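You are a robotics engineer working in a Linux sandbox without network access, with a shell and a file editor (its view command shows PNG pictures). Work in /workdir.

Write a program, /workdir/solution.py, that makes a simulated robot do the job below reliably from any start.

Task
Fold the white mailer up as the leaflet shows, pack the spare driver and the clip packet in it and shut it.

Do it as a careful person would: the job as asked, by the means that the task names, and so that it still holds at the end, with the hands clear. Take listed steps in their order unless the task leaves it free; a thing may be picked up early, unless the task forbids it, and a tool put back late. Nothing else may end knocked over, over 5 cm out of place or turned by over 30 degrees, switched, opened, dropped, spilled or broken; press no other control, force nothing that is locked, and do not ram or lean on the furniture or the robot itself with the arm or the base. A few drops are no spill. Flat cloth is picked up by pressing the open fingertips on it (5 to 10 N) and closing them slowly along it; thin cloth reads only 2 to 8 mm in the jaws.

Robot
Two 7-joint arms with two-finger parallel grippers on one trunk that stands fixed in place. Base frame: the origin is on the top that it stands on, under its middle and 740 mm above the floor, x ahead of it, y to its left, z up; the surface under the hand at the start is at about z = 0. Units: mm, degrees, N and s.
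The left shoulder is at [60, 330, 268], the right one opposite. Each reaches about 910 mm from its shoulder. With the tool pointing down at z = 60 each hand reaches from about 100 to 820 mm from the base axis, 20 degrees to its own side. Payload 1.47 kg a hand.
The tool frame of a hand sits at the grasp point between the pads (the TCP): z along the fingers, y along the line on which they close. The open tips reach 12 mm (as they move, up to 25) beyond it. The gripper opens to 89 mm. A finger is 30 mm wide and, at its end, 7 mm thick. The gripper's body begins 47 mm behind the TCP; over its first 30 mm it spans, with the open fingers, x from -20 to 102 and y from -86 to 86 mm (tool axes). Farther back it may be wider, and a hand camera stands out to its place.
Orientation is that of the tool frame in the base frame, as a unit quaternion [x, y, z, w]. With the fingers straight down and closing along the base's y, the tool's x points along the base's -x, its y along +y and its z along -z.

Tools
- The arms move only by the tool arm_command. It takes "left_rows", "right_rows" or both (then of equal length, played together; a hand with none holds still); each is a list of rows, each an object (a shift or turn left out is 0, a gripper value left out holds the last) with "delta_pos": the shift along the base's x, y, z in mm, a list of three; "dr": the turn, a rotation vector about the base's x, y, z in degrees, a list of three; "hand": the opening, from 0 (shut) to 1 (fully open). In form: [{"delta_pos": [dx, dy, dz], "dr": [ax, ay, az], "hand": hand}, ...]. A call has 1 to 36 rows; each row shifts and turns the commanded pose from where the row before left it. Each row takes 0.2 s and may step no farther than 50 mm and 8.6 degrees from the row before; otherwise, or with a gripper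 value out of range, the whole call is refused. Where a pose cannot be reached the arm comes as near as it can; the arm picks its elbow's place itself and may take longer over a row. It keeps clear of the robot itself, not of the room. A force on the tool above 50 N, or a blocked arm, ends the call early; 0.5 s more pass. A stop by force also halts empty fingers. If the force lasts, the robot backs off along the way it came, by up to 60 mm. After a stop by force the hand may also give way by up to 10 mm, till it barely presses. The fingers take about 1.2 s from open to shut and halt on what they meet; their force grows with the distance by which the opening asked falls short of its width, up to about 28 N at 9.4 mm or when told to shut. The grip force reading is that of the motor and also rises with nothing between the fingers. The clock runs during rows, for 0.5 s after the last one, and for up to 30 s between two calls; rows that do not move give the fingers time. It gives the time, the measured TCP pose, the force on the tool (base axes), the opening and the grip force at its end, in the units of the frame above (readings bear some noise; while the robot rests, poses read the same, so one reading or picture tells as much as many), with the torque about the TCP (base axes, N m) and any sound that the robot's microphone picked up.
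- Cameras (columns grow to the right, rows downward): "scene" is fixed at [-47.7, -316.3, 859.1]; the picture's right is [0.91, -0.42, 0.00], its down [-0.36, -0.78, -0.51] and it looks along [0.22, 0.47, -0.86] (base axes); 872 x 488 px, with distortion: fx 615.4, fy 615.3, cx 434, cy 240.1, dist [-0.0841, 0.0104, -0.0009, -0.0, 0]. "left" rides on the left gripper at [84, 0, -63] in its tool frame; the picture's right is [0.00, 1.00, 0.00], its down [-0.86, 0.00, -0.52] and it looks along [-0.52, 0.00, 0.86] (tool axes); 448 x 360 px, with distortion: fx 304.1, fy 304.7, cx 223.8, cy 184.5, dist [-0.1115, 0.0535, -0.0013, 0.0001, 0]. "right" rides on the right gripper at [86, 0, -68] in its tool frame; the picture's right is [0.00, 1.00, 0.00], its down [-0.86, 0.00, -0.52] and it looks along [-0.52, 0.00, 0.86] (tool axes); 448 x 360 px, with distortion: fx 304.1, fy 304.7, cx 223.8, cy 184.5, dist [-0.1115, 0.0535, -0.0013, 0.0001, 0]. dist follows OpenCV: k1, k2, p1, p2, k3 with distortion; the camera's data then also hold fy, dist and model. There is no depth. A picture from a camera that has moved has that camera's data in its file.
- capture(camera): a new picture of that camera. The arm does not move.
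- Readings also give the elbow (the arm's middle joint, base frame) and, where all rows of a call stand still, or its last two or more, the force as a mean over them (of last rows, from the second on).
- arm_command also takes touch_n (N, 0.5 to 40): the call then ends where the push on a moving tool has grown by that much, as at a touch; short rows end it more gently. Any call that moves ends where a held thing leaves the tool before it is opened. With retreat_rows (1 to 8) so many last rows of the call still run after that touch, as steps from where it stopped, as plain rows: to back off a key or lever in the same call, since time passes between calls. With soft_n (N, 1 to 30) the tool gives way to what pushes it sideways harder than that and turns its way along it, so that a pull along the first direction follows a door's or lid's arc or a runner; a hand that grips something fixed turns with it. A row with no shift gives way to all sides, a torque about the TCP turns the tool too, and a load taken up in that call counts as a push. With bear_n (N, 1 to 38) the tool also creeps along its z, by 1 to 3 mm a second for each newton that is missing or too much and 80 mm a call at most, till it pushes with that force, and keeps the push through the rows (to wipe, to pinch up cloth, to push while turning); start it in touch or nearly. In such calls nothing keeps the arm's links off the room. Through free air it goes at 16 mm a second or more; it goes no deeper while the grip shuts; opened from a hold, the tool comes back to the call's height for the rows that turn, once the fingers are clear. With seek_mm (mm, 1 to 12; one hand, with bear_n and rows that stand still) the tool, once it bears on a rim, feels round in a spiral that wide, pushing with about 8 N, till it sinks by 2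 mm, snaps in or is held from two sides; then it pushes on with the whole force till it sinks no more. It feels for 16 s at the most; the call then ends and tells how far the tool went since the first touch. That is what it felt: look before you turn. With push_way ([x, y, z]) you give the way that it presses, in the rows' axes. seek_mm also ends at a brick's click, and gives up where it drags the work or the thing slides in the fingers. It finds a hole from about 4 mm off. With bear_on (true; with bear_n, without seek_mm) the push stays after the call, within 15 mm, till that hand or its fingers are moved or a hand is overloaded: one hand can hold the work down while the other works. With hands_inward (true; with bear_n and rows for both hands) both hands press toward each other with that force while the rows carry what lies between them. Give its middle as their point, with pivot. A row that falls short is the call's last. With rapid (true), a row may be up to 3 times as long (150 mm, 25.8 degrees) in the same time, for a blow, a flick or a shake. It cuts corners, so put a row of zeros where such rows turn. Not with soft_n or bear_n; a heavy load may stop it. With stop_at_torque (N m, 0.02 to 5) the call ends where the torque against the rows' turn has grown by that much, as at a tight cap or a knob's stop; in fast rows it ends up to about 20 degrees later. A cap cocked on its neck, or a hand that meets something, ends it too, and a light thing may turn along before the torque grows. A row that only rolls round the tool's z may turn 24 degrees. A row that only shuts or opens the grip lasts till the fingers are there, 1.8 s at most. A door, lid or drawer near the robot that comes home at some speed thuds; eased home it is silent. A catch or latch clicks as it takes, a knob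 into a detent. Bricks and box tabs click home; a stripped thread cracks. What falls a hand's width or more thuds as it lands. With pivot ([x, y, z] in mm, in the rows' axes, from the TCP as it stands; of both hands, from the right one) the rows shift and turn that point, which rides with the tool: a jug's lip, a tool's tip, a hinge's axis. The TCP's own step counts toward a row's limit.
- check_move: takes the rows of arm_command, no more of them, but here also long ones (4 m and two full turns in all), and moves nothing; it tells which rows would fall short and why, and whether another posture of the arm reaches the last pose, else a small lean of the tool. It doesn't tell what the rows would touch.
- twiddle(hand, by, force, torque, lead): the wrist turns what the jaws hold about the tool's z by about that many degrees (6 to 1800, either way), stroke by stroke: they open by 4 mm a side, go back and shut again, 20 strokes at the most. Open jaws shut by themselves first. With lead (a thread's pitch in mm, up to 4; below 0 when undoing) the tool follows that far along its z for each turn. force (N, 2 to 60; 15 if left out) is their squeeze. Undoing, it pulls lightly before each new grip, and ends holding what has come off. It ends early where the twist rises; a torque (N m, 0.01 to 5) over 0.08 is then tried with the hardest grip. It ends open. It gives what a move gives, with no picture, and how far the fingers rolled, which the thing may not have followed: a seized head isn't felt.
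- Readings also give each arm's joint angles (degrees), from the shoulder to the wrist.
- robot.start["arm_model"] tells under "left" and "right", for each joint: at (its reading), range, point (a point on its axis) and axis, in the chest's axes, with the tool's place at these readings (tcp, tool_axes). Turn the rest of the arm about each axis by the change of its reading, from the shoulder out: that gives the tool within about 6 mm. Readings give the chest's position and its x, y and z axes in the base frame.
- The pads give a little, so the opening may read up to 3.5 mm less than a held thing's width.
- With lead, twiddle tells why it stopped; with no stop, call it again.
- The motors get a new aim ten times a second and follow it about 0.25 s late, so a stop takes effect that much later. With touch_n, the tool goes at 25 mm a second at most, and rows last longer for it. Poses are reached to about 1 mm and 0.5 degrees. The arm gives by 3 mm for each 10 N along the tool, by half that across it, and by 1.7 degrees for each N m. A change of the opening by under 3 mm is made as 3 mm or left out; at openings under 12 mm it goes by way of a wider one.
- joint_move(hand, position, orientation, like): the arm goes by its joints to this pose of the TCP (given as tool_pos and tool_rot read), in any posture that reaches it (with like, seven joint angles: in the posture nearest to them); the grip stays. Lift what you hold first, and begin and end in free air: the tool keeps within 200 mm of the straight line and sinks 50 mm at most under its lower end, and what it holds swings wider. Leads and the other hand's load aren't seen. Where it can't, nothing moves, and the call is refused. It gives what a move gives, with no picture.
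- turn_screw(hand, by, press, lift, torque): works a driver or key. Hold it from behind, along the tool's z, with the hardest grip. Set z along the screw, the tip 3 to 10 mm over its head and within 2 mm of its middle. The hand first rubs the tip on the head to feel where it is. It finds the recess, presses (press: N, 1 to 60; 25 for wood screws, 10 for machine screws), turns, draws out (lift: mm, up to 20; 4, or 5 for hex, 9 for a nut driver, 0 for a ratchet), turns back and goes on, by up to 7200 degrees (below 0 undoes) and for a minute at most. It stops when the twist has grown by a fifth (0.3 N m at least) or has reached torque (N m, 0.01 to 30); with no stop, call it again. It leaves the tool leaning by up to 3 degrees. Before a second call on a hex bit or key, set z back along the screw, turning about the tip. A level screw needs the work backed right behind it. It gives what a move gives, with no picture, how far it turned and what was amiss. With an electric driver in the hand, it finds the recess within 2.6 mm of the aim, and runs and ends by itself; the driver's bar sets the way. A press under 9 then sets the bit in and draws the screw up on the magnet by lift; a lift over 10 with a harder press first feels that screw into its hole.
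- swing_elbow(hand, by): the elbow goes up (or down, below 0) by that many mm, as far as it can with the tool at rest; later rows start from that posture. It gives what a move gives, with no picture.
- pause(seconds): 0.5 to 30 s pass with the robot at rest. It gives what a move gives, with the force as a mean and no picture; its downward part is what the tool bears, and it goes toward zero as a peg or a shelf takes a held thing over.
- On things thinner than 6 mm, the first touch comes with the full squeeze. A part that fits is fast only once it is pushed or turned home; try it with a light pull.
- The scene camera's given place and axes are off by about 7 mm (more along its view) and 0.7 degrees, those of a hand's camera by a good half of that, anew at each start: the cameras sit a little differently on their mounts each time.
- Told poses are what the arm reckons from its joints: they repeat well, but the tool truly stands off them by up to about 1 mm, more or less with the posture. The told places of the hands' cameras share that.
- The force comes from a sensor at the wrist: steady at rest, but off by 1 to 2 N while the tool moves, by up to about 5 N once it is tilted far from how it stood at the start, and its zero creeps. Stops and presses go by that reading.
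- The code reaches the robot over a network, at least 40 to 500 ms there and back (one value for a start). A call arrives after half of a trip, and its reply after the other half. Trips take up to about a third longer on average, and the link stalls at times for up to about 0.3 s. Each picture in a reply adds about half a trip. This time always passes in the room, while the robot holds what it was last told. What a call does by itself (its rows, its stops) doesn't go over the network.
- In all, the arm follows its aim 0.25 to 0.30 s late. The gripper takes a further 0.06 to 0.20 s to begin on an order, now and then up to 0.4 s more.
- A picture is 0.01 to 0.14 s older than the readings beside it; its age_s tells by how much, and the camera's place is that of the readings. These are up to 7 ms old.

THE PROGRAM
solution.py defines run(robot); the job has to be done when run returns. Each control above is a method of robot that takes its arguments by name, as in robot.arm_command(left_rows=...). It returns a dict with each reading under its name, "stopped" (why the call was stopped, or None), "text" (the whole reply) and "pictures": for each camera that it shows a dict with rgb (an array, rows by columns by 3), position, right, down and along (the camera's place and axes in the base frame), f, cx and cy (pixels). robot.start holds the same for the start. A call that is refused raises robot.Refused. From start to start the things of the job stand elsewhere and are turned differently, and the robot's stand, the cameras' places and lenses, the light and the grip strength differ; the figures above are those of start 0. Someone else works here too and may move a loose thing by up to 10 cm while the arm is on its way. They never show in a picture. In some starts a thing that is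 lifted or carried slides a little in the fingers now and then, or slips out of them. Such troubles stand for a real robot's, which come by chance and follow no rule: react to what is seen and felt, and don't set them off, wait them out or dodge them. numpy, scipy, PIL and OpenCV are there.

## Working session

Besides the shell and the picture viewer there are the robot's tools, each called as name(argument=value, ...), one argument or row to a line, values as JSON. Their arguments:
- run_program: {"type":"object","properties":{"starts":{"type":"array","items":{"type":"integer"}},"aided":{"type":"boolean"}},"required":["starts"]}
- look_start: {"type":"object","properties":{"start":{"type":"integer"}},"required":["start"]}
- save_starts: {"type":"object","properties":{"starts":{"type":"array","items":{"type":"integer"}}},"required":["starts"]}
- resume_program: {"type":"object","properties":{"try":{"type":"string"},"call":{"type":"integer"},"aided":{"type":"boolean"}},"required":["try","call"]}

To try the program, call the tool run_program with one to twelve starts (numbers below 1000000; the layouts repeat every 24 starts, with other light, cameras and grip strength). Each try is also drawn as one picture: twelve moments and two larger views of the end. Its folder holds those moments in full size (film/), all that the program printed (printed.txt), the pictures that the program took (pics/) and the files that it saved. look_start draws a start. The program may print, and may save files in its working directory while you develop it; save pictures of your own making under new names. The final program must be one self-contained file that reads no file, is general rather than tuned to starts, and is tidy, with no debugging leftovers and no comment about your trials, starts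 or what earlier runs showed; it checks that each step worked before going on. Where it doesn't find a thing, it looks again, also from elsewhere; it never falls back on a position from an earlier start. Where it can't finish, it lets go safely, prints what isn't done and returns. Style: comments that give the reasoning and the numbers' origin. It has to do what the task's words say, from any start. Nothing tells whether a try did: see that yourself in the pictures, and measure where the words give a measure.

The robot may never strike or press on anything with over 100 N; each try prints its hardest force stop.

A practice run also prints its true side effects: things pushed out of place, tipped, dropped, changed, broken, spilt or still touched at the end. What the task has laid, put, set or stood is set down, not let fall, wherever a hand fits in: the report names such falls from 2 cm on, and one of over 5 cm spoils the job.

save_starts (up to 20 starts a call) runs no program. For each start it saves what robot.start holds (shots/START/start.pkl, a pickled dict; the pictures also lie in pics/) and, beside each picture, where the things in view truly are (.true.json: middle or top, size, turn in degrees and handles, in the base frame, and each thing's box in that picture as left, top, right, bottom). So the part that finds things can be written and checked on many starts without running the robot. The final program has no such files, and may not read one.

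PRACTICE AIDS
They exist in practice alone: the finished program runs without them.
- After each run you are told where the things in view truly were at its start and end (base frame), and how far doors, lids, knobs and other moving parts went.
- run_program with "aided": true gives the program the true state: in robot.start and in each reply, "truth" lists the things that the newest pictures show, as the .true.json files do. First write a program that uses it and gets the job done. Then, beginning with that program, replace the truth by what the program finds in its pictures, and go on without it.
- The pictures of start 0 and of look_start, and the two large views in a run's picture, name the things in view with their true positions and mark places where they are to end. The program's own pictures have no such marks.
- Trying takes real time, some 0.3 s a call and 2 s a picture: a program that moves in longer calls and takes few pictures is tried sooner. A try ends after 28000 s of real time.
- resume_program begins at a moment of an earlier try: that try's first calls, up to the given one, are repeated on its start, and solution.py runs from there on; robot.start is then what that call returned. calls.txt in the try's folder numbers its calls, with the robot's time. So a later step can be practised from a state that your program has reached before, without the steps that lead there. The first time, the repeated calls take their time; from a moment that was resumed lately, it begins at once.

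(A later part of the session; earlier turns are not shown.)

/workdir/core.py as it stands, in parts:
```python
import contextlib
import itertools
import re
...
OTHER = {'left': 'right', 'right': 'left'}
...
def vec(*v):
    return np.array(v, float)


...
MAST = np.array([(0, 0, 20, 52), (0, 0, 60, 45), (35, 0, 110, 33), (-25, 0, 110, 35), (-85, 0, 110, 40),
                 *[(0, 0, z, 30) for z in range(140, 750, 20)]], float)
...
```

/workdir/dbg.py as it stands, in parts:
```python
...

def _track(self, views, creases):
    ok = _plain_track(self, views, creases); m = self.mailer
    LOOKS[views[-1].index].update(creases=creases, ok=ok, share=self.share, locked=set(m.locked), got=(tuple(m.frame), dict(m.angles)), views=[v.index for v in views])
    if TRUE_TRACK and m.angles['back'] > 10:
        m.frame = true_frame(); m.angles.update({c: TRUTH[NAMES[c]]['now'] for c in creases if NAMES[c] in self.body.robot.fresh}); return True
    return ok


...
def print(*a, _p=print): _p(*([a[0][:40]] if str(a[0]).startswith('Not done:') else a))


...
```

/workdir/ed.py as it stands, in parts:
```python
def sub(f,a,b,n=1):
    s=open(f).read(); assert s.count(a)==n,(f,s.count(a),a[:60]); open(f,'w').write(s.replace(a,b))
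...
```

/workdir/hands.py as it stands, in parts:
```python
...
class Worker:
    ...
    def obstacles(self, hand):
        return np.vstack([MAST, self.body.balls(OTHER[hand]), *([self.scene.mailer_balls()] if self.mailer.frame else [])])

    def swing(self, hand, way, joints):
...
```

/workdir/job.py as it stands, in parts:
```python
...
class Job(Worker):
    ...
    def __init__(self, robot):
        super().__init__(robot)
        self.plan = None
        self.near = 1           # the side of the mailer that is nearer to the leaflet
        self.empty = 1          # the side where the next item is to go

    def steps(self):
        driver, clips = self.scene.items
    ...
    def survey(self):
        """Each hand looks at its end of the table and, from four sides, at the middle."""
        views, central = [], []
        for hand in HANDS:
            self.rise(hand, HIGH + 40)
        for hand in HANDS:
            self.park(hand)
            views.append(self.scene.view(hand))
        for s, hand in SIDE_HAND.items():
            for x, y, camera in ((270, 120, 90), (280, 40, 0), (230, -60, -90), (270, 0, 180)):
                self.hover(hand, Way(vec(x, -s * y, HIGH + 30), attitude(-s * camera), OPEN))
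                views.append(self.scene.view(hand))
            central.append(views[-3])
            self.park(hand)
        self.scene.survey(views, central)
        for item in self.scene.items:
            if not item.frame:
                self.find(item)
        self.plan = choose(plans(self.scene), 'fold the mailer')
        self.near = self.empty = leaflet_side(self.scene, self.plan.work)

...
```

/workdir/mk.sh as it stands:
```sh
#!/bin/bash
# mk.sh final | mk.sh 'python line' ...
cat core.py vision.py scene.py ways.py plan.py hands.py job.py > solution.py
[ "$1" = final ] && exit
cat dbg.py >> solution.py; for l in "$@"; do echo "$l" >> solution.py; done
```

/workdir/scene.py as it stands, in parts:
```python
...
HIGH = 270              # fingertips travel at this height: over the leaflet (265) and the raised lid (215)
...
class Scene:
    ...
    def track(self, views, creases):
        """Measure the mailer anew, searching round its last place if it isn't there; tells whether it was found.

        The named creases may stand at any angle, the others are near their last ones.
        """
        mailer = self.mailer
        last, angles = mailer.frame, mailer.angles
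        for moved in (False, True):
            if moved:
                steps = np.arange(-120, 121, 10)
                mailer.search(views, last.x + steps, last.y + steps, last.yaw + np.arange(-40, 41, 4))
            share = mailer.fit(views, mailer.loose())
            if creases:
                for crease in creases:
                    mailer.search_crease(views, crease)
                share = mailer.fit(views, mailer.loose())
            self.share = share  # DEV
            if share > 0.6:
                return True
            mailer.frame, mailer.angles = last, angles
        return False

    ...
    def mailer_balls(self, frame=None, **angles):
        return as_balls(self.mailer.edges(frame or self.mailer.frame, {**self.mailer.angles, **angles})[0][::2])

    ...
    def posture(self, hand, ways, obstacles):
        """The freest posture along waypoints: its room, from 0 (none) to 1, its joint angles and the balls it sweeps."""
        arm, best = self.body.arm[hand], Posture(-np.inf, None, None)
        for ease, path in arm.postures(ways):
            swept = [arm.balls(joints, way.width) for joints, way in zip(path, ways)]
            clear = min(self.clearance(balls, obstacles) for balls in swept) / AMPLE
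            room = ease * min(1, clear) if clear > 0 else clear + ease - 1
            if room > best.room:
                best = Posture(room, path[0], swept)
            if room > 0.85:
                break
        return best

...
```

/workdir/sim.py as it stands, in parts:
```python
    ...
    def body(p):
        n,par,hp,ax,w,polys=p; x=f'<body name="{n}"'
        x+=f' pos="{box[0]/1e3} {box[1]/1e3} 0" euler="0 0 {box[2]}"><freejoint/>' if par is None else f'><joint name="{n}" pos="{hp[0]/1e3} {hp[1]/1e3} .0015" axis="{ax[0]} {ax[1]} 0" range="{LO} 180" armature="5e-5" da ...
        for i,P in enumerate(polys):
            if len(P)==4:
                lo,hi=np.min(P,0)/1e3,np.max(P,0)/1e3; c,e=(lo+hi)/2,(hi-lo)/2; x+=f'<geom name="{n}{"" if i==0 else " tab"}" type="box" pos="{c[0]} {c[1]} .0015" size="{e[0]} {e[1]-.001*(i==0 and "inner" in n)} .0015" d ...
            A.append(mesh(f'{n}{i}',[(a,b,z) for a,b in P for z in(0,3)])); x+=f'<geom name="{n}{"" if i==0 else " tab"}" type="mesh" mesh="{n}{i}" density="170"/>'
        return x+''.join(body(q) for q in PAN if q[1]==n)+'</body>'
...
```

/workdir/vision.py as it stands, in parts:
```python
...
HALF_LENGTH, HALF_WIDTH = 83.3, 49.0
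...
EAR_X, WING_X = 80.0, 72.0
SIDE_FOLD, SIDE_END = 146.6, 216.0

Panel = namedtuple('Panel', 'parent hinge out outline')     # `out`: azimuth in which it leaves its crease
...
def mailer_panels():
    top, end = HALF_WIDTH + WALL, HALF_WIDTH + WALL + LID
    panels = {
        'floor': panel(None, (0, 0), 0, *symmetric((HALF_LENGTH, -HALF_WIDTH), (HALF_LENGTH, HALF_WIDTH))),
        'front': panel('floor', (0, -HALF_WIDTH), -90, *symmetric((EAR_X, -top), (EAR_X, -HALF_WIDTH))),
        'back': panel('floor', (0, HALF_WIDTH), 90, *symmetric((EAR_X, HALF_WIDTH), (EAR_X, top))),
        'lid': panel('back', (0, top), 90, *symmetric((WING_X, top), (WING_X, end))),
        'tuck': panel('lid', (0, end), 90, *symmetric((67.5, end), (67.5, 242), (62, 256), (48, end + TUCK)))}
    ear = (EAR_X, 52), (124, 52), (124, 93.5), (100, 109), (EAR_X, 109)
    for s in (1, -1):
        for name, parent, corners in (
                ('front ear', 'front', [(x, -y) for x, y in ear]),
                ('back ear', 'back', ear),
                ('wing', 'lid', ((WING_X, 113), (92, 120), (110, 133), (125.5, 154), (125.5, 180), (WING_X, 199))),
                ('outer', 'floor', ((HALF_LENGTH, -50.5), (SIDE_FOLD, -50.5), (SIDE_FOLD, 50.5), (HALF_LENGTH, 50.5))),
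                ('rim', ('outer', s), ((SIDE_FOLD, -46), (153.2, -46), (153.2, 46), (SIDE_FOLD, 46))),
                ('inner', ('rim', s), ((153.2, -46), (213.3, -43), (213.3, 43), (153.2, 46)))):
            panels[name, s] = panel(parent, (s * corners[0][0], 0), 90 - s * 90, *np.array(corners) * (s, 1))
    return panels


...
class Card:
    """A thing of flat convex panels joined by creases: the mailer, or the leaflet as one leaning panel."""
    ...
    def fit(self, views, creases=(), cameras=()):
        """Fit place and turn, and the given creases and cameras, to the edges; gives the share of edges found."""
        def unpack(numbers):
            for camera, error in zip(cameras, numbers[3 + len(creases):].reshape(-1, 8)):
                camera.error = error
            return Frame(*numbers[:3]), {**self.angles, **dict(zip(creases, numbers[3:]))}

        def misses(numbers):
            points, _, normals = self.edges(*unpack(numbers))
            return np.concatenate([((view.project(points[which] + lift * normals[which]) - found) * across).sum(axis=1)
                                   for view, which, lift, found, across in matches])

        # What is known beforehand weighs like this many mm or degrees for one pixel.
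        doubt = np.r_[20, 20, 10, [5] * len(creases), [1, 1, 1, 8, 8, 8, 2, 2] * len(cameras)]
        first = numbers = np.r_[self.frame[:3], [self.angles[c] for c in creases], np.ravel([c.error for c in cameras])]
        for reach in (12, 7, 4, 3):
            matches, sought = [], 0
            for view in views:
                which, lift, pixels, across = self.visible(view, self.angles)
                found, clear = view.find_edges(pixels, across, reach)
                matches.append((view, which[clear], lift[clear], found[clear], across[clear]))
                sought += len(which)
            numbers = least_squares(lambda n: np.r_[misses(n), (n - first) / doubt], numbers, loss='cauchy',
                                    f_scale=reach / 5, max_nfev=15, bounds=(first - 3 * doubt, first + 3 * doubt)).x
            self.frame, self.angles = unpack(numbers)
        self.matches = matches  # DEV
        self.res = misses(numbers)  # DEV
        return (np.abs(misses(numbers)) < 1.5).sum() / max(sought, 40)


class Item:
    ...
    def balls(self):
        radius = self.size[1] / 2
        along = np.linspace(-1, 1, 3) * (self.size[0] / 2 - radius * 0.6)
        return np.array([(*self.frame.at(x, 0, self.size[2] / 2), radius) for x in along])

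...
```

```bash
cd /workdir && export OMP_NUM_THREADS=1 OPENBLAS_NUM_THREADS=1 PYTHONPATH=$PYTHONPATH:. && python - <<'EOF'
from ed import *
sub('core.py','import contextlib\n','''"""Fold a roll-end mailer from its flat blank, pack two small cartons in it and shut it.

The folds follow the leaflet: back and front wall, their ears, the side walls rolled over the ears until their tabs
click, the lid's wings and tuck flap, the lid. The box is loose and card springs back, so one hand always holds the
box while the other bends a crease well past the angle at which it is to rest.

Things are found with the hands' cameras, by fitting models of them to edges and tints. Places for the work and
postures of the arms are chosen with a model of the arms, so that the leaflet and the cartons are not brushed.
Every step ends with a check by sight, force or sound and is tried again if that fails.

Units are mm, degrees, N and s, in the base frame unless another is named.
"""

import contextlib
''')
sub('vision.py','''        self.matches = matches  # DEV
        self.res = misses(numbers)  # DEV
''','')
sub('scene.py','''            self.share = share  # DEV
''','')
sub('dbg.py','share=self.share','share=SHARE[0]')
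sub('dbg.py','def _track(self, views, creases):','''SHARE, _fit = [0], Card.fit
def _logged_fit(self, *a, **k):
    SHARE[0] = _fit(self, *a, **k); return SHARE[0]
Card.fit = _logged_fit


def _track(self, views, creases):''')
sub('scene.py','"""The freest posture along waypoints: its room, from 0 (none) to 1, its joint angles and the balls it sweeps."""','"""The freest posture along waypoints: its room from 0 (none) to 1, its joint angles, the balls it sweeps."""')
sub('hands.py','''        return np.vstack([MAST, self.body.balls(OTHER[hand]), *([self.scene.mailer_balls()] if self.mailer.frame else [])])
''','''        mailer = [self.scene.mailer_balls()] if self.mailer.frame else []
        return np.vstack([MAST, self.body.balls(OTHER[hand]), *mailer])
''')
sub('job.py','''        self.empty = 1          # the side where the next item is to go
''','''        self.empty = 1          # the side where the next item is to go
        self.spreads = itertools.cycle((0, 120, 60))        # how much farther apart the hands look in each survey
''')
sub('job.py','''        views, central = [], []
''','''        views, central, spread = [], [], next(self.spreads)
''')
sub('job.py','vec(x, -s * y, HIGH + 30)','vec(x, -s * (y + spread), HIGH + 30)')
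EOF
./mk.sh final; awk 'length>120{print FILENAME":"FNR": "length}' solution.py; python - <<'EOF'
import ast,re
s=open('/workdir/solution.py').read(); t=ast.parse(s)
names=set()
for n in ast.walk(t):
    if isinstance(n,(ast.FunctionDef,ast.ClassDef)): names.add(n.name)
    if isinstance(n,ast.Name) and isinstance(n.ctx,ast.Store): names.add(n.id)
    if isinstance(n,ast.Attribute) and isinstance(n.ctx,ast.Store): names.add(n.attr)
    if isinstance(n,ast.alias): names.add((n.asname or n.name))
used={n.id for n in ast.walk(t) if isinstance(n,ast.Name) and isinstance(n.ctx,ast.Load)}|{n.attr for n in ast.walk(t) if isinstance(n,ast.Attribute) and isinstance(n.ctx,ast.Load)}
print(names-used)
for f in ast.walk(t):
    if isinstance(f,ast.FunctionDef):
        st={n.id for n in ast.walk(f) if isinstance(n,ast.Name) and isinstance(n.ctx,ast.Store)}|{a.arg for a in f.args.args}
        ld={n.id for n in ast.walk(f) if isinstance(n,ast.Name) and isinstance(n.ctx,ast.Load)}
        if st-ld-{'_','self'}: print(f.name,st-ld)
EOF
cat all.sh; head -30 sim.py | cut -c1-200; tail -15 sim.py | cut -c1-220
```

```text
{'run', 'score', 'SIDE_END', '_'}
search {'score', '_'}
#!/bin/bash
# all.sh "layouts" args...
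export OMP_NUM_THREADS=1 OPENBLAS_NUM_THREADS=1; L=$1; shift
echo $L | tr ' ' '\n' | xargs -P2 -I{} sh -c "python3 t.py {} $* > /tmp/o{} 2>&1"
"""Design model: MuJoCo card + compliant floating hands + kinematic arms, with the robot's API."""
import mujoco, pickle, json, glob, sys, time
from core import *
np.set_printoptions(precision=1,suppress=True,linewidth=200)
def rect(x0,x1,y0,y1): return [(x0,y0),(x1,y0),(x1,y1),(x0,y1)]
# name,parent,hinge point,axis,width,polys
PAN=[('base',None,None,None,0,[rect(-83,83,-47.5,47.5)]),
 ('front wall','base',(0,-49),(-1,0,0),160,[rect(-79.7,79.7,-112,-49.3)]),
 ('back wall','base',(0,49),(1,0,0),160,[rect(-79.7,79.7,49.3,111.7)]),
 ('lid','back wall',(0,112),(1,0,0),144,[rect(-71.7,71.7,112.3,206.4)]),
 ('tuck flap','lid',(0,206.7),(1,0,0),136,[[(-68,207),(68,207),(68,242),(62,256),(48,262),(-48,262),(-62,256),(-68,242)]])]
for n,s in(('right',1),('left',-1)):
    f=lambda P:[(s*x,y) for x,y in P]; ax=(0,-s,0); ear=[(80.3,56),(90,52.2),(120,52.2),(123.5,55),(123.5,94.5),(100,109.5),(80.3,109.5)]
    PAN+=[(n+' back ear','back wall',(80*s,0),ax,58,[f(ear)]),(n+' front ear','front wall',(80*s,0),ax,58,[f([(x,-y) for x,y in ear])]),
      (n+' lid wing','lid',(72*s,0),ax,85,[f([(72.3,114),(104,128),(126,154),(126,180),(72.3,199)])]),
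      (n+' outer wall','base',(83.3*s,0),ax,100,[f(rect(83.6,146.3,-50.5,50.5))]),
      (n+' wall top',n+' outer wall',(146.6*s,0),ax,100,[f(rect(146.9,152.9,-47,47))]),
      (n+' inner wall',n+' wall top',(153.2*s,0),ax,92,[f([(153.5,-46),(213.3,-43),(213.3,43),(153.5,46)]),f(rect(212,214.6,-9,9))])]
def layout(k):
    T={}
    for f in glob.glob(f'shots/{k}/pics/*.true.json'):
        for t in json.load(open(f))['things']: T[t['name']]=t
    for kk,n,p in((3,'spare driver',(206,195,35)),(4,'clip packet',(72,-152,-141)),(10,'spare driver',(176,384,-137)),(13,'spare driver',(150,200,20)),(21,'clip packet',(100,-150,20))):
        if k==kk: T[n]=dict(centre=[*p[:2],10],yaw=p[2])
    return T
def table(k):
    if k==17: return -420,260,-800,400
    y=layout(k)['white mailer']['centre'][1]; y=np.sign(y)*min(200,abs(y)*1.3); d=50*(k in(14,18)); return -50-d,630-d,y-600,y+600
def hand_xml(h):
    fing=''
        for g in range(1,m.ngeom):
            if m.geom_type[g]==6: P=np.array(list(itertools.product((1,-1),repeat=3)))*m.geom_size[g]
            else: i=m.geom_dataid[g]; P=m.mesh_vert[m.mesh_vertadr[i]:][:m.mesh_vertnum[i]]
            P=((P@d.geom_xmat[g].reshape(3,3).T+d.geom_xpos[g])*1e3-c)@V.T*size/span+size/2; H=ConvexHull(P); nm=s.gn[g]
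            col=vec(200,120,90) if nm.startswith('left.') else vec(90,90,200) if nm.startswith('right.') else vec(90,200,90) if nm in s.items else vec(170,250,250) if 'ear' in nm or 'wing' in nm else vec(250,250,250)
            for f,e in zip(H.simplices,H.equations):
                if e[2]<.02: continue
                k=np.zeros((size,size),np.uint8); cv2.fillConvexPoly(k,(P[f,:2]*8).astype(np.int32),1,shift=3); k=np.nonzero(k)
                z=np.clip(-(e[0]*k[1]+e[1]*k[0]+e[3])/e[2],P[f,2].min(),P[f,2].max()); o=z>Z[k]; k=(k[0][o],k[1][o]); Z[k]=z[o]; ID[k]=g
                im[k]=col*(.55+.45*abs(e[:3]@vec(.4,-.7,.59)))
        im[1:,1:][(ID[1:,1:]!=ID[:-1,1:])|(ID[1:,1:]!=ID[1:,:-1])]//=2
        cv2.putText(im,str(tag),(4,16),0,.5,(0,255,255),1); s.shots.append(im)
    def save(s):
        I=s.shots
        if I: I=I+[I[0]*0]*(-len(I)%4 if len(I)>4 else 0); cv2.imwrite('pics/s.png',np.vstack([np.hstack(I[i:i+4]) for i in range(0,len(I),4)]))
```

```bash
cd /workdir && export PYTHONPATH=$PYTHONPATH:. && python - <<'EOF'
from ed import *
sub('vision.py','SIDE_FOLD, SIDE_END = 146.6, 216.0\n','OUTER_END, RIM_END, INNER_END = 146.6, 153.2, 213.3     # the three panels of a side flap\n')
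sub('vision.py','''((HALF_LENGTH, -50.5), (SIDE_FOLD, -50.5), (SIDE_FOLD, 50.5), (HALF_LENGTH, 50.5))''','''((HALF_LENGTH, -50.5), (OUTER_END, -50.5), (OUTER_END, 50.5), (HALF_LENGTH, 50.5))''')
sub('vision.py','''((SIDE_FOLD, -46), (153.2, -46), (153.2, 46), (SIDE_FOLD, 46))''','''((OUTER_END, -46), (RIM_END, -46), (RIM_END, 46), (OUTER_END, 46))''')
sub('vision.py','''((153.2, -46), (213.3, -43), (213.3, 43), (153.2, 46))''','''((RIM_END, -46), (INNER_END, -43), (INNER_END, 43), (RIM_END, 46))''')
EOF
grep -n "SIDE_FOLD\|SIDE_END" core.py vision.py scene.py ways.py plan.py hands.py job.py
./mk.sh 'LAST=1' '_sv=Scene.survey; _n=[0]' 'def _s2(self,v,c):
    _n[0]+=1
    if _n[0]==1: raise Trouble("test")
    _sv(self,v,c); print(np.array(self.mailer.frame[:3]),np.array(self.leaflet.frame[:3]),[i.frame and np.array(i.frame[:3]) for i in self.items],state())
    if _n[0]==2: raise Trouble("test")' 'Scene.survey=_s2'; awk 'length>120{print FILENAME":"FNR": "length}' core.py vision.py scene.py ways.py plan.py hands.py job.py
```

```text
(no output)
```

run_program(
  starts=[58,60,62,66],
  aided=true,
)

```text
start 58: the program ran to its end; ended at 147 s after 65 calls; force stops 0; side effects: none; picture: runs/062_start58/film.png
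truly, at the start (base frame, mm): white mailer middle [74.0, 161.0, 2.0], turned -146.0 degrees; spare driver middle [176.0, 384.0, 11.0], turned -137.0 degrees; white mailer inside top [77.0, 158.0, 3.0], turned -146.0 degrees; clip packet middle [52.0, -113.0, 9.0], turned -115.0 degrees; leaflet middle [524.0, 220.0, 133.0], turned -85.0 degrees; white mailer left lid wing middle [242.0, 82.0, 2.0], turned to 0.0 degrees (shut 90.0, open 0.0); white mailer left back ear middle [203.0, 152.0, 2.0], turned to 0.0 degrees (shut 90.0, open 0.0); white mailer tuck flap middle [205.0, -33.0, 2.0], turned to -0.0 degrees (shut 90.0, open 0.0); white mailer left inner wall middle [227.0, 264.0, 2.0], turned to -0.0 degrees (shut 90.0, open 0.0); white mailer lid middle [163.0, 29.0, 2.0], turned to -0.0 degrees (shut 90.0, open 0.0); white mailer left wall top middle [199.0, 245.0, 2.0], turned to -0.0 degrees (shut 90.0, open 0.0); white mailer left outer wall middle [170.0, 225.0, 2.0], turned to -0.0 degrees (shut 90.0, open 0.0); white mailer back wall middle [120.0, 94.0, 2.0], turned to -0.0 degrees (shut 90.0, open 0.0)
truly, at the end (base frame, mm): white mailer middle [74.0, 161.0, 2.0], turned -146.0 degrees; spare driver middle [176.0, 384.0, 11.0], turned -137.0 degrees; white mailer inside top [77.0, 158.0, 3.0], turned -146.0 degrees; clip packet middle [52.0, -113.0, 9.0], turned -115.0 degrees; white mailer left inner wall middle [227.0, 264.0, 2.0], turned to -0.0 degrees (shut 90.0, open 0.0); white mailer left wall top middle [199.0, 245.0, 2.0], turned to -0.0 degrees (shut 90.0, open 0.0); white mailer left front ear middle [114.0, 283.0, 2.0], turned to -0.0 degrees (shut 90.0, open 0.0)
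truly, parts that move: white mailer left lid wing turns from 90 (shut) to 0 (open) degrees: 0 at the start, 0 to 0 on the way, 0 at the end; white mailer left back ear turns from 90 (shut) to 0 (open) degrees: 0 at the start, 0 to 0 on the way, 0 at the end; white mailer tuck flap turns from 90 (shut) to 0 (open) degrees: -0 at the start, -0 to -0 on the way, -0 at the end; white mailer left inner wall turns from 90 (shut) to 0 (open) degrees: -0 at the start, -0 to -0 on the way, -0 at the end; white mailer lid turns from 90 (shut) to 0 (open) degrees: -0 at the start, -0 to -0 on the way, -0 at the end; white mailer left wall top turns from 90 (shut) to 0 (open) degrees: -0 at the start, -0 to -0 on the way, -0 at the end; white mailer left outer wall turns from 90 (shut) to 0 (open) degrees: -0 at the start, -0 to -0 on the way, -0 at the end; white mailer back wall turns from 90 (shut) to 0 (open) degrees: -0 at the start, -0 to -0 on the way, -0 at the end
0 #24 50s (74 161 -146)
Could not find the things: test.
[ 74.9 159.2 213.9] [525.6 219.5 -85.5] [array([174.6, 385. ,  44.6]), array([  51.9, -113.2,   66.1])] #44 88s (74 161 -146)
0 #44 88s (74 161 -146)
Could not find the things: test.
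[ 74.7 159.1 213.9] [525.5 220.3 -85.6] [array([174.5, 382.5,  43.5]), array([  51.8, -113.3,   66.3])] #64 136s (74 161 -146)
The mailer is packed and shut.
end #65 136s (74 161 -146) 181

start 60: the program ran to its end; ended at 119 s after 65 calls; force stops 0; side effects: none; picture: runs/062_start60/film.png
truly, at the start (base frame, mm): white mailer middle [83.0, 175.0, 2.0], turned -114.0 degrees; spare driver middle [211.0, 572.0, 11.0], turned -9.0 degrees; clip packet middle [160.0, -185.0, 9.0], turned -13.0 degrees; leaflet middle [488.0, 310.0, 133.0], turned -75.0 degrees; white mailer tuck flap middle [298.0, 81.0, 2.0], turned to -0.0 degrees (shut 90.0, open 0.0); white mailer left lid wing middle [266.0, 198.0, 2.0], turned to 0.0 degrees (shut 90.0, open 0.0); white mailer lid middle [229.0, 111.0, 2.0], turned to -0.0 degrees (shut 90.0, open 0.0); white mailer left back ear middle [196.0, 236.0, 2.0], turned to 0.0 degrees (shut 90.0, open 0.0); white mailer back wall middle [157.0, 143.0, 2.0], turned to -0.0 degrees (shut 90.0, open 0.0)
truly, at the end (base frame, mm): white mailer middle [83.0, 175.0, 2.0], turned -114.0 degrees; spare driver middle [211.0, 572.0, 11.0], turned -9.0 degrees; clip packet middle [160.0, -185.0, 9.0], turned -13.0 degrees; leaflet middle [488.0, 310.0, 133.0], turned -75.0 degrees; white mailer left inner wall middle [156.0, 343.0, 2.0], turned to -0.0 degrees (shut 90.0, open 0.0); white mailer left wall top middle [143.0, 312.0, 2.0], turned to -0.0 degrees (shut 90.0, open 0.0); white mailer left outer wall middle [129.0, 280.0, 2.0], turned to -0.0 degrees (shut 90.0, open 0.0)
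truly, parts that move: white mailer tuck flap turns from 90 (shut) to 0 (open) degrees: -0 at the start, -0 to -0 on the way, -0 at the end; white mailer left lid wing turns from 90 (shut) to 0 (open) degrees: 0 at the start, 0 to 0 on the way, 0 at the end; white mailer lid turns from 90 (shut) to 0 (open) degrees: -0 at the start, -0 to -0 on the way, -0 at the end; white mailer left back ear turns from 90 (shut) to 0 (open) degrees: 0 at the start, 0 to 0 on the way, 0 at the end; white mailer back wall turns from 90 (shut) to 0 (open) degrees: -0 at the start, -0 to -0 on the way, -0 at the end; white mailer left inner wall turns from 90 (shut) to 0 (open) degrees: -0 at the start, -0 to -0 on the way, -0 at the end; white mailer left wall top turns from 90 (shut) to 0 (open) degrees: -0 at the start, -0 to -0 on the way, -0 at the end; white mailer left outer wall turns from 90 (shut) to 0 (open) degrees: -0 at the start, -0 to -0 on the way, -0 at the end
0 #24 42s (83 175 -114)
Could not find the things: test.
[ 83.3 175.3 246.7] [489.6 310.2 -74.7] [array([210.3, 572.5,  -7.5]), array([ 160.8, -182. ,  -12. ])] #44 71s (83 175 -114)
0 #44 71s (83 175 -114)
Could not find the things: test.
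[ 83.2 175.7 246.6] [489.8 311.4 -75. ] [array([210.3, 572.4,  -7.5]), array([ 161.1, -181.6,  -11.4])] #64 109s (83 175 -114)
The mailer is packed and shut.
end #65 109s (83 175 -114) 151

start 62: the program ran to its end; ended at 153 s after 65 calls; force stops 0; side effects: none; picture: runs/062_start62/film.png
truly, at the start (base frame, mm): white mailer middle [3.0, 166.0, 2.0], turned -112.0 degrees; spare driver middle [162.0, 438.0, 11.0], turned 154.0 degrees; white mailer inside top [7.0, 165.0, 3.0], turned -112.0 degrees; clip packet middle [10.0, -179.0, 9.0], turned 3.0 degrees; leaflet middle [412.0, 272.0, 133.0], turned -77.0 degrees; white mailer tuck flap middle [221.0, 79.0, 2.0], turned to -0.0 degrees (shut 90.0, open 0.0); white mailer lid middle [151.0, 107.0, 2.0], turned to -0.0 degrees (shut 90.0, open 0.0); white mailer left lid wing middle [186.0, 195.0, 2.0], turned to 0.0 degrees (shut 90.0, open 0.0)
truly, at the end (base frame, mm): white mailer middle [3.0, 166.0, 2.0], turned -112.0 degrees; spare driver middle [162.0, 438.0, 11.0], turned 154.0 degrees; white mailer inside top [7.0, 165.0, 3.0], turned -112.0 degrees; clip packet middle [10.0, -179.0, 9.0], turned 3.0 degrees; leaflet middle [412.0, 272.0, 133.0], turned -77.0 degrees
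truly, parts that move: white mailer tuck flap turns from 90 (shut) to 0 (open) degrees: -0 at the start, -0 to -0 on the way, -0 at the end; white mailer lid turns from 90 (shut) to 0 (open) degrees: -0 at the start, -0 to -0 on the way, -0 at the end; white mailer left lid wing turns from 90 (shut) to 0 (open) degrees: 0 at the start, 0 to 0 on the way, 0 at the end; white mailer right lid wing turns from 90 (shut) to 0 (open) degrees: 0 at the start, 0 to 0 on the way, 0 at the end; white mailer back wall turns from 90 (shut) to 0 (open) degrees: -0 at the start, -0 to -0 on the way, -0 at the end; white mailer right back ear turns from 90 (shut) to 0 (open) degrees: 0 at the start, 0 to 0 on the way, 0 at the end; white mailer left back ear turns from 90 (shut) to 0 (open) degrees: 0 at the start, 0 to 0 on the way, 0 at the end; white mailer right outer wall turns from 90 (shut) to 0 (open) degrees: -0 at the start, -0 to -0 on the way, -0 at the end
0 #24 45s (3 166 -112)
Could not find the things: test.
[  5.2 166.4 248. ] [413.7 273.7 -76.5] [array([162.8, 438.1, 155. ]), array([   9.3, -176.9,    4.2])] #44 79s (3 166 -112)
0 #44 79s (3 166 -112)
Could not find the things: test.
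[  4.8 166.3 248.1] [414.2 270.7 -76.6] [array([162.7, 440. , -26.7]), array([   9.4, -178.2,    2.7])] #64 123s (3 166 -112)
The mailer is packed and shut.
end #65 123s (3 166 -112) 274

start 66: the program ran to its end; ended at 150 s after 64 calls; force stops 0; side effects: none; picture: runs/062_start66/film.png
truly, at the start (base frame, mm): white mailer middle [21.0, 174.0, 2.0], turned -107.0 degrees; spare driver middle [150.0, 465.0, 11.0], turned 75.0 degrees; white mailer inside top [25.0, 173.0, 3.0], turned -107.0 degrees; clip packet middle [187.0, -109.0, 9.0], turned 120.0 degrees; leaflet middle [425.0, 259.0, 133.0], turned -92.0 degrees; white mailer tuck flap middle [246.0, 107.0, 2.0], turned to -0.0 degrees (shut 90.0, open 0.0)
truly, at the end (base frame, mm): white mailer middle [21.0, 174.0, 2.0], turned -107.0 degrees; white mailer inside top [25.0, 173.0, 3.0], turned -107.0 degrees; clip packet middle [187.0, -109.0, 9.0], turned 120.0 degrees; leaflet middle [425.0, 259.0, 133.0], turned -92.0 degrees
truly, parts that move: white mailer tuck flap turns from 90 (shut) to 0 (open) degrees: -0 at the start, -0 to -0 on the way, -0 at the end; white mailer left inner wall turns from 90 (shut) to 0 (open) degrees: -0 at the start, -0 to -0 on the way, -0 at the end; white mailer right lid wing turns from 90 (shut) to 0 (open) degrees: 0 at the start, 0 to 0 on the way, 0 at the end; white mailer lid turns from 90 (shut) to 0 (open) degrees: -0 at the start, -0 to -0 on the way, -0 at the end; white mailer back wall turns from 90 (shut) to 0 (open) degrees: -0 at the start, -0 to -0 on the way, -0 at the end; white mailer right inner wall turns from 90 (shut) to 0 (open) degrees: -0 at the start, -0 to -0 on the way, -0 at the end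; white mailer right back ear turns from 90 (shut) to 0 (open) degrees: 0 at the start, 0 to 0 on the way, 0 at the end; white mailer left lid wing turns from 90 (shut) to 0 (open) degrees: 0 at the start, 0 to 0 on the way, 0 at the end
0 #23 43s (21 174 -107)
Could not find the things: test.
[ 21.9 174.1 253.4] [425.6 257.7 -91.5] [array([149. , 465.1,  76. ]), array([ 186.6, -108.8,  119.2])] #43 76s (21 174 -107)
0 #43 76s (21 174 -107)
Could not find the things: test.
[ 21.8 174.3 253.4] [425.6 260.  -91.4] [array([149. , 465.1,  75.8]), array([ 186.8, -108.9,  119.5])] #63 119s (21 174 -107)
The mailer is packed and shut.
end #64 119s (21 174 -107) 257
```

```bash
cd /workdir && ./mk.sh final && python -c "import ast;ast.parse(open('solution.py').read())" && wc solution.py
```

```text
  2154  12880 107036 solution.py
```

run_program(
  starts=[240,241,242,243,244,245,246,247],
)

```text
start 240: the program ran to its end; ended at 996 s after 551 calls; force stops 0; side effects: none; picture: runs/063_start240/film.png
truly, at the start (base frame, mm): white mailer middle [70.0, 152.0, 2.0], turned -85.0 degrees; spare driver middle [203.0, 370.0, 11.0], turned -82.0 degrees; clip packet middle [217.0, -117.0, 9.0], turned -59.0 degrees; leaflet middle [486.0, 128.0, 133.0], turned -81.0 degrees; white mailer tuck flap middle [304.0, 173.0, 2.0], turned to -0.0 degrees (shut 90.0, open 0.0); white mailer right lid wing middle [237.0, 72.0, 2.0], turned to 0.0 degrees (shut 90.0, open 0.0); white mailer lid middle [229.0, 167.0, 2.0], turned to -0.0 degrees (shut 90.0, open 0.0); white mailer right back ear middle [158.0, 58.0, 2.0], turned to 0.0 degrees (shut 90.0, open 0.0); white mailer left lid wing middle [220.0, 261.0, 2.0], turned to 0.0 degrees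 (shut 90.0, open 0.0); white mailer back wall middle [150.0, 159.0, 2.0], turned to -0.0 degrees (shut 90.0, open 0.0)
truly, at the end (base frame, mm): white mailer middle [304.0, 19.0, 2.0], turned -92.0 degrees; spare driver middle [308.0, 51.0, 14.0], turned -4.0 degrees; white mailer inside top [308.0, 19.0, 3.0], turned -92.0 degrees; clip packet middle [306.0, -10.0, 12.0], turned -2.0 degrees
truly, parts that move: white mailer tuck flap turns from 90 (shut) to 0 (open) degrees: -0 at the start, -33.5 to 114.7 on the way, 88.1 at the end; white mailer right lid wing turns from 90 (shut) to 0 (open) degrees: 0 at the start, -1.5 to 172 on the way, 96 at the end; white mailer lid turns from 90 (shut) to 0 (open) degrees: -0 at the start, -13.9 to 91.5 on the way, 91.5 at the end; white mailer right back ear turns from 90 (shut) to 0 (open) degrees: 0 at the start, -1.3 to 152.4 on the way, 89.4 at the end; white mailer left lid wing turns from 90 (shut) to 0 (open) degrees: 0 at the start, -1.5 to 172 on the way, 100.6 at the end; white mailer back wall turns from 90 (shut) to 0 (open) degrees: -0 at the start, -0.1 to 136.4 on the way, 91.2 at the end; white mailer right inner wall turns from 90 (shut) to 0 (open) degrees: -0 at the start, -0 to 128.7 on the way, 88.7 at the end; white mailer right wall top turns from 90 (shut) to 0 (open) degrees: -0 at the start, -1.4 to 94.7 on the way, 90.7 at the end
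Could not pack the clip packet: the clip packet has been moved.
The mailer is packed and shut.

start 241: the program ran to its end; ended at 1035 s after 517 calls; force stops 0; side effects: none; picture: runs/063_start241/film.png
truly, at the start (base frame, mm): white mailer middle [65.0, -166.0, 2.0], turned -73.0 degrees; spare driver middle [215.0, 92.0, 11.0], turned -110.0 degrees; white mailer inside top [69.0, -165.0, 3.0], turned -73.0 degrees; clip packet middle [149.0, -590.0, 9.0], turned 127.0 degrees; leaflet middle [499.0, -290.0, 133.0], turned -94.0 degrees; white mailer tuck flap middle [290.0, -98.0, 2.0], turned to -0.0 degrees (shut 90.0, open 0.0); white mailer lid middle [218.0, -120.0, 2.0], turned to -0.0 degrees (shut 90.0, open 0.0); white mailer left lid wing middle [190.0, -29.0, 2.0], turned to 0.0 degrees (shut 90.0, open 0.0); white mailer right lid wing middle [245.0, -211.0, 2.0], turned to 0.0 degrees (shut 90.0, open 0.0); white mailer back wall middle [143.0, -143.0, 2.0], turned to -0.0 degrees (shut 90.0, open 0.0); white mailer left back ear middle [111.0, -46.0, 2.0], turned to 0.0 degrees (shut 90.0, open 0.0)
truly, at the end (base frame, mm): leaflet middle [499.0, -290.0, 133.0], turned -94.0 degrees
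truly, parts that move: white mailer tuck flap turns from 90 (shut) to 0 (open) degrees: -0 at the start, -33.9 to 115.2 on the way, 88.1 at the end; white mailer lid turns from 90 (shut) to 0 (open) degrees: -0 at the start, -13.5 to 91.5 on the way, 91.5 at the end; white mailer left lid wing turns from 90 (shut) to 0 (open) degrees: 0 at the start, -1.5 to 172 on the way, 96.4 at the end; white mailer right lid wing turns from 90 (shut) to 0 (open) degrees: 0 at the start, -1.5 to 172 on the way, 97.8 at the end; white mailer back wall turns from 90 (shut) to 0 (open) degrees: -0 at the start, -0 to 136.3 on the way, 91.2 at the end; white mailer left back ear turns from 90 (shut) to 0 (open) degrees: 0 at the start, -2.3 to 153.9 on the way, 89.4 at the end; white mailer right inner wall turns from 90 (shut) to 0 (open) degrees: -0 at the start, -0 to 124.5 on the way, 90.4 at the end; white mailer right wall top turns from 90 (shut) to 0 (open) degrees: -0 at the start, -0.2 to 94.8 on the way, 88.7 at the end
The mailer is packed and shut.

start 242: the program ran to its end; ended at 979 s after 481 calls; force stops 0; side effects: none; picture: runs/063_start242/film.png
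truly, at the start (base frame, mm): white mailer middle [63.0, 157.0, 2.0], turned -96.0 degrees; spare driver middle [256.0, 322.0, 11.0], turned 6.0 degrees; white mailer inside top [67.0, 156.0, 3.0], turned -96.0 degrees; clip packet middle [75.0, -150.0, 9.0], turned -78.0 degrees; leaflet middle [511.0, 124.0, 133.0], turned -85.0 degrees; white mailer tuck flap middle [296.0, 133.0, 2.0], turned to -0.0 degrees (shut 90.0, open 0.0); white mailer right lid wing middle [212.0, 46.0, 2.0], turned to 0.0 degrees (shut 90.0, open 0.0); white mailer lid middle [222.0, 140.0, 2.0], turned to -0.0 degrees (shut 90.0, open 0.0); white mailer left lid wing middle [231.0, 235.0, 2.0], turned to 0.0 degrees (shut 90.0, open 0.0); white mailer right back ear middle [131.0, 48.0, 2.0], turned to 0.0 degrees (shut 90.0, open 0.0); white mailer back wall middle [143.0, 148.0, 2.0], turned to -0.0 degrees (shut 90.0, open 0.0); white mailer left back ear middle [152.0, 249.0, 2.0], turned to 0.0 degrees (shut 90.0, open 0.0)
truly, at the end (base frame, mm): white mailer middle [298.0, 19.0, 2.0], turned -91.0 degrees; spare driver middle [301.0, 51.0, 14.0], turned 179.0 degrees; white mailer inside top [302.0, 19.0, 3.0], turned -91.0 degrees; clip packet middle [301.0, -8.0, 12.0], turned -1.0 degrees
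truly, parts that move: white mailer tuck flap turns from 90 (shut) to 0 (open) degrees: -0 at the start, -33.5 to 120.3 on the way, 88.1 at the end; white mailer right lid wing turns from 90 (shut) to 0 (open) degrees: 0 at the start, -1.4 to 172 on the way, 95.7 at the end; white mailer lid turns from 90 (shut) to 0 (open) degrees: -0 at the start, -13.3 to 91.5 on the way, 91.5 at the end; white mailer left lid wing turns from 90 (shut) to 0 (open) degrees: 0 at the start, -1.4 to 172 on the way, 95.7 at the end; white mailer right back ear turns from 90 (shut) to 0 (open) degrees: 0 at the start, -2.2 to 151.3 on the way, 89.4 at the end; white mailer back wall turns from 90 (shut) to 0 (open) degrees: -0 at the start, -0.1 to 136.2 on the way, 91.2 at the end; white mailer left back ear turns from 90 (shut) to 0 (open) degrees: 0 at the start, -1.3 to 151.6 on the way, 89.4 at the end; white mailer left inner wall turns from 90 (shut) to 0 (open) degrees: -0 at the start, -0 to 125.2 on the way, 93.1 at the end
The mailer is packed and shut.

start 243: the program ran to its end; ended at 996 s after 505 calls; force stops 0; side effects: none; picture: runs/063_start243/film.png
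truly, at the start (base frame, mm): white mailer middle [50.0, -172.0, 2.0], turned -76.0 degrees; spare driver middle [206.0, 195.0, 11.0], turned 35.0 degrees; white mailer inside top [54.0, -171.0, 3.0], turned -76.0 degrees; clip packet middle [165.0, -449.0, 9.0], turned -154.0 degrees; leaflet middle [493.0, -214.0, 133.0], turned -91.0 degrees; white mailer tuck flap middle [277.0, -114.0, 2.0], turned to -0.0 degrees (shut 90.0, open 0.0); white mailer lid middle [204.0, -133.0, 2.0], turned to -0.0 degrees (shut 90.0, open 0.0); white mailer right lid wing middle [227.0, -225.0, 2.0], turned to 0.0 degrees (shut 90.0, open 0.0); white mailer left lid wing middle [181.0, -41.0, 2.0], turned to 0.0 degrees (shut 90.0, open 0.0); white mailer back wall middle [128.0, -152.0, 2.0], turned to -0.0 degrees (shut 90.0, open 0.0); white mailer right back ear middle [151.0, -250.0, 2.0], turned to 0.0 degrees (shut 90.0, open 0.0)
truly, at the end (base frame, mm): white mailer middle [305.0, -18.0, 2.0], turned -89.0 degrees; leaflet middle [493.0, -214.0, 133.0], turned -91.0 degrees
truly, parts that move: white mailer tuck flap turns from 90 (shut) to 0 (open) degrees: -0 at the start, -33.1 to 114.9 on the way, 88.1 at the end; white mailer lid turns from 90 (shut) to 0 (open) degrees: -0 at the start, -13.7 to 91.5 on the way, 91.5 at the end; white mailer right lid wing turns from 90 (shut) to 0 (open) degrees: 0 at the start, -1.5 to 172 on the way, 101.4 at the end; white mailer left lid wing turns from 90 (shut) to 0 (open) degrees: 0 at the start, -1.4 to 172 on the way, 101.4 at the end; white mailer back wall turns from 90 (shut) to 0 (open) degrees: -0 at the start, -0 to 136.2 on the way, 91.2 at the end; white mailer right back ear turns from 90 (shut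) to 0 (open) degrees: 0 at the start, -2.3 to 151.9 on the way, 89.4 at the end; white mailer right inner wall turns from 90 (shut) to 0 (open) degrees: -0 at the start, -0 to 124 on the way, 91.2 at the end; white mailer right wall top turns from 90 (shut) to 0 (open) degrees: -0 at the start, -0.5 to 94.5 on the way, 87.8 at the end
The mailer is packed and shut.

start 244: the program ran to its end; ended at 1076 s after 505 calls; force stops 0; side effects: none; picture: runs/063_start244/film.png
truly, at the start (base frame, mm): white mailer middle [140.0, 155.0, 2.0], turned -116.0 degrees; spare driver middle [107.0, 522.0, 11.0], turned -35.0 degrees; white mailer inside top [143.0, 153.0, 3.0], turned -116.0 degrees; clip packet middle [72.0, -152.0, 9.0], turned -141.0 degrees; white mailer tuck flap middle [351.0, 52.0, 2.0], turned to -0.0 degrees (shut 90.0, open 0.0); leaflet middle [493.0, 230.0, 133.0], turned -84.0 degrees; white mailer lid middle [283.0, 85.0, 2.0], turned to -0.0 degrees (shut 90.0, open 0.0); white mailer left lid wing middle [324.0, 171.0, 2.0], turned to 0.0 degrees (shut 90.0, open 0.0); white mailer right lid wing middle [242.0, 0.0, 2.0], turned to 0.0 degrees (shut 90.0, open 0.0); white mailer back wall middle [212.0, 120.0, 2.0], turned to -0.0 degrees (shut 90.0, open 0.0); white mailer left back ear middle [255.0, 211.0, 2.0], turned to 0.0 degrees (shut 90.0, open 0.0); white mailer right back ear middle [167.0, 29.0, 2.0], turned to 0.0 degrees (shut 90.0, open 0.0); white mailer left outer wall middle [190.0, 258.0, 2.0], turned to -0.0 degrees (shut 90.0, open 0.0); white mailer right outer wall middle [90.0, 51.0, 2.0], turned to -0.0 degrees (shut 90.0, open 0.0); white mailer left wall top middle [205.0, 290.0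, 2.0], turned to -0.0 degrees (shut 90.0, open 0.0); white mailer right wall top middle [75.0, 20.0, 2.0], turned to -0.0 degrees (shut 90.0, open 0.0)
truly, at the end (base frame, mm): white mailer middle [302.0, 18.0, 2.0], turned -91.0 degrees; spare driver middle [307.0, 50.0, 14.0], turned -3.0 degrees; white mailer inside top [306.0, 17.0, 3.0], turned -91.0 degrees; clip packet middle [303.0, -10.0, 12.0], turned -2.0 degrees; leaflet middle [493.0, 230.0, 133.0], turned -84.0 degrees
truly, parts that move: white mailer tuck flap turns from 90 (shut) to 0 (open) degrees: -0 at the start, -33.6 to 114.9 on the way, 88.1 at the end; white mailer lid turns from 90 (shut) to 0 (open) degrees: -0 at the start, -13.2 to 91.5 on the way, 91.5 at the end; white mailer left lid wing turns from 90 (shut) to 0 (open) degrees: 0 at the start, -1.5 to 172 on the way, 101.7 at the end; white mailer right lid wing turns from 90 (shut) to 0 (open) degrees: 0 at the start, -1.4 to 172 on the way, 97 at the end; white mailer back wall turns from 90 (shut) to 0 (open) degrees: -0 at the start, -0.1 to 136.3 on the way, 91.2 at the end; white mailer left back ear turns from 90 (shut) to 0 (open) degrees: 0 at the start, -1.3 to 151.7 on the way, 89.4 at the end; white mailer right back ear turns from 90 (shut) to 0 (open) degrees: 0 at the start, -2.4 to 152.3 on the way, 89.4 at the end; white mailer left outer wall turns from 90 (shut) to 0 (open) degrees: -0 at the start, -0.2 to 90.5 on the way, 89.6 at the end
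Could not draw the blank out: the spare driver has been moved.
The mailer is packed and shut.

start 245: the program ran to its end; ended at 1004 s after 533 calls; force stops 1, the hardest at 51 N; side effects: none; picture: runs/063_start245/film.png
truly, at the start (base frame, mm): white mailer middle [173.0, 56.0, 2.0], turned -52.0 degrees; spare driver middle [195.0, 525.0, 11.0], turned 75.0 degrees; white mailer inside top [176.0, 58.0, 3.0], turned -52.0 degrees; clip packet middle [113.0, -201.0, 9.0], turned 50.0 degrees; leaflet middle [527.0, 215.0, 133.0], turned -93.0 degrees; white mailer right lid wing middle [357.0, 78.0, 2.0], turned to 0.0 degrees (shut 90.0, open 0.0); white mailer right back ear middle [297.0, 24.0, 2.0], turned to 0.0 degrees (shut 90.0, open 0.0); white mailer lid middle [299.0, 154.0, 2.0], turned to -0.0 degrees (shut 90.0, open 0.0); white mailer tuck flap middle [358.0, 200.0, 2.0], turned to -0.0 degrees (shut 90.0, open 0.0); white mailer back wall middle [236.0, 105.0, 2.0], turned to -0.0 degrees (shut 90.0, open 0.0); white mailer right outer wall middle [243.0, -35.0, 2.0], turned to -0.0 degrees (shut 90.0, open 0.0); white mailer right wall top middle [265.0, -63.0, 2.0], turned to -0.0 degrees (shut 90.0, open 0.0); white mailer right inner wall middle [286.0, -89.0, 2.0], turned to -0.0 degrees (shut 90.0, open 0.0); white mailer left lid wing middle [240.0, 228.0, 2.0], turned to 0.0 degrees (shut 90.0, open 0.0); white mailer left back ear middle [173.0, 184.0, 2.0], turned to 0.0 degrees (shut 90.0, open 0.0); white mailer right front ear middle [173.0, -73.0, 2.0], turned to -0.0 degrees (shut 90.0, open 0.0)
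truly, at the end (base frame, mm): white mailer middle [300.0, 19.0, 2.0], turned -92.0 degrees; spare driver middle [305.0, 53.0, 14.0], turned 177.0 degrees; white mailer inside top [304.0, 19.0, 3.0], turned -92.0 degrees; clip packet middle [302.0, -9.0, 12.0], turned -2.0 degrees
truly, parts that move: white mailer right lid wing turns from 90 (shut) to 0 (open) degrees: 0 at the start, -1.4 to 172 on the way, 101.5 at the end; white mailer right back ear turns from 90 (shut) to 0 (open) degrees: 0 at the start, -2.3 to 152.3 on the way, 89.4 at the end; white mailer lid turns from 90 (shut) to 0 (open) degrees: -0 at the start, -13.3 to 91.5 on the way, 91.5 at the end; white mailer tuck flap turns from 90 (shut) to 0 (open) degrees: -0 at the start, -33.5 to 114.9 on the way, 88.1 at the end; white mailer back wall turns from 90 (shut) to 0 (open) degrees: -0 at the start, -0.1 to 136.2 on the way, 91.2 at the end; white mailer right outer wall turns from 90 (shut) to 0 (open) degrees: -0 at the start, -6.1 to 90.5 on the way, 89.6 at the end; white mailer right wall top turns from 90 (shut) to 0 (open) degrees: -0 at the start, -0.6 to 94.8 on the way, 90.4 at the end; white mailer right inner wall turns from 90 (shut) to 0 (open) degrees: -0 at the start, -0 to 129.4 on the way, 89 at the end
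Could not pack the clip packet: stopped (right hand): the held thing left the tool; the commanded pose is now the measured one.
The mailer is packed and shut.

start 246: the program ran to its end; ended at 948 s after 527 calls; force stops 0; side effects: none; picture: runs/063_start246/film.png
truly, at the start (base frame, mm): white mailer middle [93.0, 169.0, 2.0], turned -77.0 degrees; spare driver middle [267.0, 550.0, 11.0], turned -95.0 degrees; white mailer inside top [97.0, 170.0, 3.0], turned -77.0 degrees; clip packet middle [236.0, -17.0, 9.0], turned 125.0 degrees; leaflet middle [518.0, 154.0, 133.0], turned -83.0 degrees; white mailer tuck flap middle [322.0, 221.0, 2.0], turned to -0.0 degrees (shut 90.0, open 0.0); white mailer right lid wing middle [270.0, 112.0, 2.0], turned to 0.0 degrees (shut 90.0, open 0.0); white mailer left lid wing middle [227.0, 297.0, 2.0], turned to 0.0 degrees (shut 90.0, open 0.0); white mailer lid middle [249.0, 205.0, 2.0], turned to -0.0 degrees (shut 90.0, open 0.0); white mailer right back ear middle [193.0, 88.0, 2.0], turned to 0.0 degrees (shut 90.0, open 0.0); white mailer left back ear middle [148.0, 285.0, 2.0], turned to 0.0 degrees (shut 90.0, open 0.0); white mailer back wall middle [172.0, 187.0, 2.0], turned to -0.0 degrees (shut 90.0, open 0.0); white mailer right inner wall middle [135.0, -10.0, 2.0], turned to -0.0 degrees (shut 90.0, open 0.0); white mailer right wall top middle [127.0, 23.0, 2.0], turned to -0.0 degrees (shut 90.0, open 0.0)
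truly, at the end (base frame, mm): white mailer middle [298.0, 20.0, 2.0], turned -91.0 degrees; spare driver middle [305.0, 54.0, 14.0], turned -2.0 degrees; white mailer inside top [302.0, 20.0, 3.0], turned -91.0 degrees; clip packet middle [302.0, -6.0, 12.0], turned 179.0 degrees
truly, parts that move: white mailer tuck flap turns from 90 (shut) to 0 (open) degrees: -0 at the start, -33.4 to 120.4 on the way, 88.1 at the end; white mailer right lid wing turns from 90 (shut) to 0 (open) degrees: 0 at the start, -1.4 to 172 on the way, 95.1 at the end; white mailer left lid wing turns from 90 (shut) to 0 (open) degrees: 0 at the start, -1.5 to 172 on the way, 95.2 at the end; white mailer lid turns from 90 (shut) to 0 (open) degrees: -0 at the start, -13.3 to 91.5 on the way, 91.5 at the end; white mailer right back ear turns from 90 (shut) to 0 (open) degrees: 0 at the start, -2.3 to 151.9 on the way, 89.4 at the end; white mailer left back ear turns from 90 (shut) to 0 (open) degrees: 0 at the start, -1.3 to 152.6 on the way, 89.4 at the end; white mailer back wall turns from 90 (shut) to 0 (open) degrees: -0 at the start, -0.1 to 136.3 on the way, 91.2 at the end; white mailer right inner wall turns from 90 (shut) to 0 (open) degrees: -0 at the start, -0 to 129 on the way, 88.8 at the end
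Could not pack the clip packet: the clip packet has been moved.
The mailer is packed and shut.

start 247: the program ran to its end; ended at 1055 s after 544 calls; force stops 0; side effects: none; picture: runs/063_start247/film.png
truly, at the start (base frame, mm): white mailer middle [99.0, -165.0, 2.0], turned -111.0 degrees; spare driver middle [117.0, 139.0, 11.0], turned -139.0 degrees; white mailer inside top [103.0, -166.0, 3.0], turned -111.0 degrees; clip packet middle [190.0, -449.0, 9.0], turned 115.0 degrees; leaflet middle [478.0, -207.0, 133.0], turned -104.0 degrees; white mailer tuck flap middle [317.0, -250.0, 2.0], turned to -0.0 degrees (shut 90.0, open 0.0); white mailer left back ear middle [210.0, -99.0, 2.0], turned to 0.0 degrees (shut 90.0, open 0.0); white mailer lid middle [248.0, -223.0, 2.0], turned to -0.0 degrees (shut 90.0, open 0.0); white mailer left inner wall middle [166.0, 6.0, 2.0], turned to -0.0 degrees (shut 90.0, open 0.0); white mailer left wall top middle [154.0, -25.0, 2.0], turned to -0.0 degrees (shut 90.0, open 0.0); white mailer left outer wall middle [141.0, -58.0, 2.0], turned to -0.0 degrees (shut 90.0, open 0.0); white mailer back wall middle [174.0, -194.0, 2.0], turned to -0.0 degrees (shut 90.0, open 0.0); white mailer right lid wing middle [212.0, -311.0, 2.0], turned to 0.0 degrees (shut 90.0, open 0.0)
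truly, at the end (base frame, mm): leaflet middle [478.0, -207.0, 133.0], turned -104.0 degrees
truly, parts that move: white mailer tuck flap turns from 90 (shut) to 0 (open) degrees: -0 at the start, -34.1 to 115.6 on the way, 88.1 at the end; white mailer left back ear turns from 90 (shut) to 0 (open) degrees: 0 at the start, -2.9 to 151.6 on the way, 89.4 at the end; white mailer lid turns from 90 (shut) to 0 (open) degrees: -0 at the start, -13 to 91.5 on the way, 91.5 at the end; white mailer left inner wall turns from 90 (shut) to 0 (open) degrees: -0 at the start, -0 to 128.1 on the way, 88.6 at the end; white mailer left wall top turns from 90 (shut) to 0 (open) degrees: -0 at the start, -4.5 to 94.7 on the way, 90.8 at the end; white mailer left outer wall turns from 90 (shut) to 0 (open) degrees: -0 at the start, -7.9 to 90.5 on the way, 89.6 at the end; white mailer back wall turns from 90 (shut) to 0 (open) degrees: -0 at the start, -0.2 to 136.7 on the way, 91.2 at the end; white mailer right lid wing turns from 90 (shut) to 0 (open) degrees: 0 at the start, -1.5 to 172 on the way, 96.8 at the end
The mailer is packed and shut.
```

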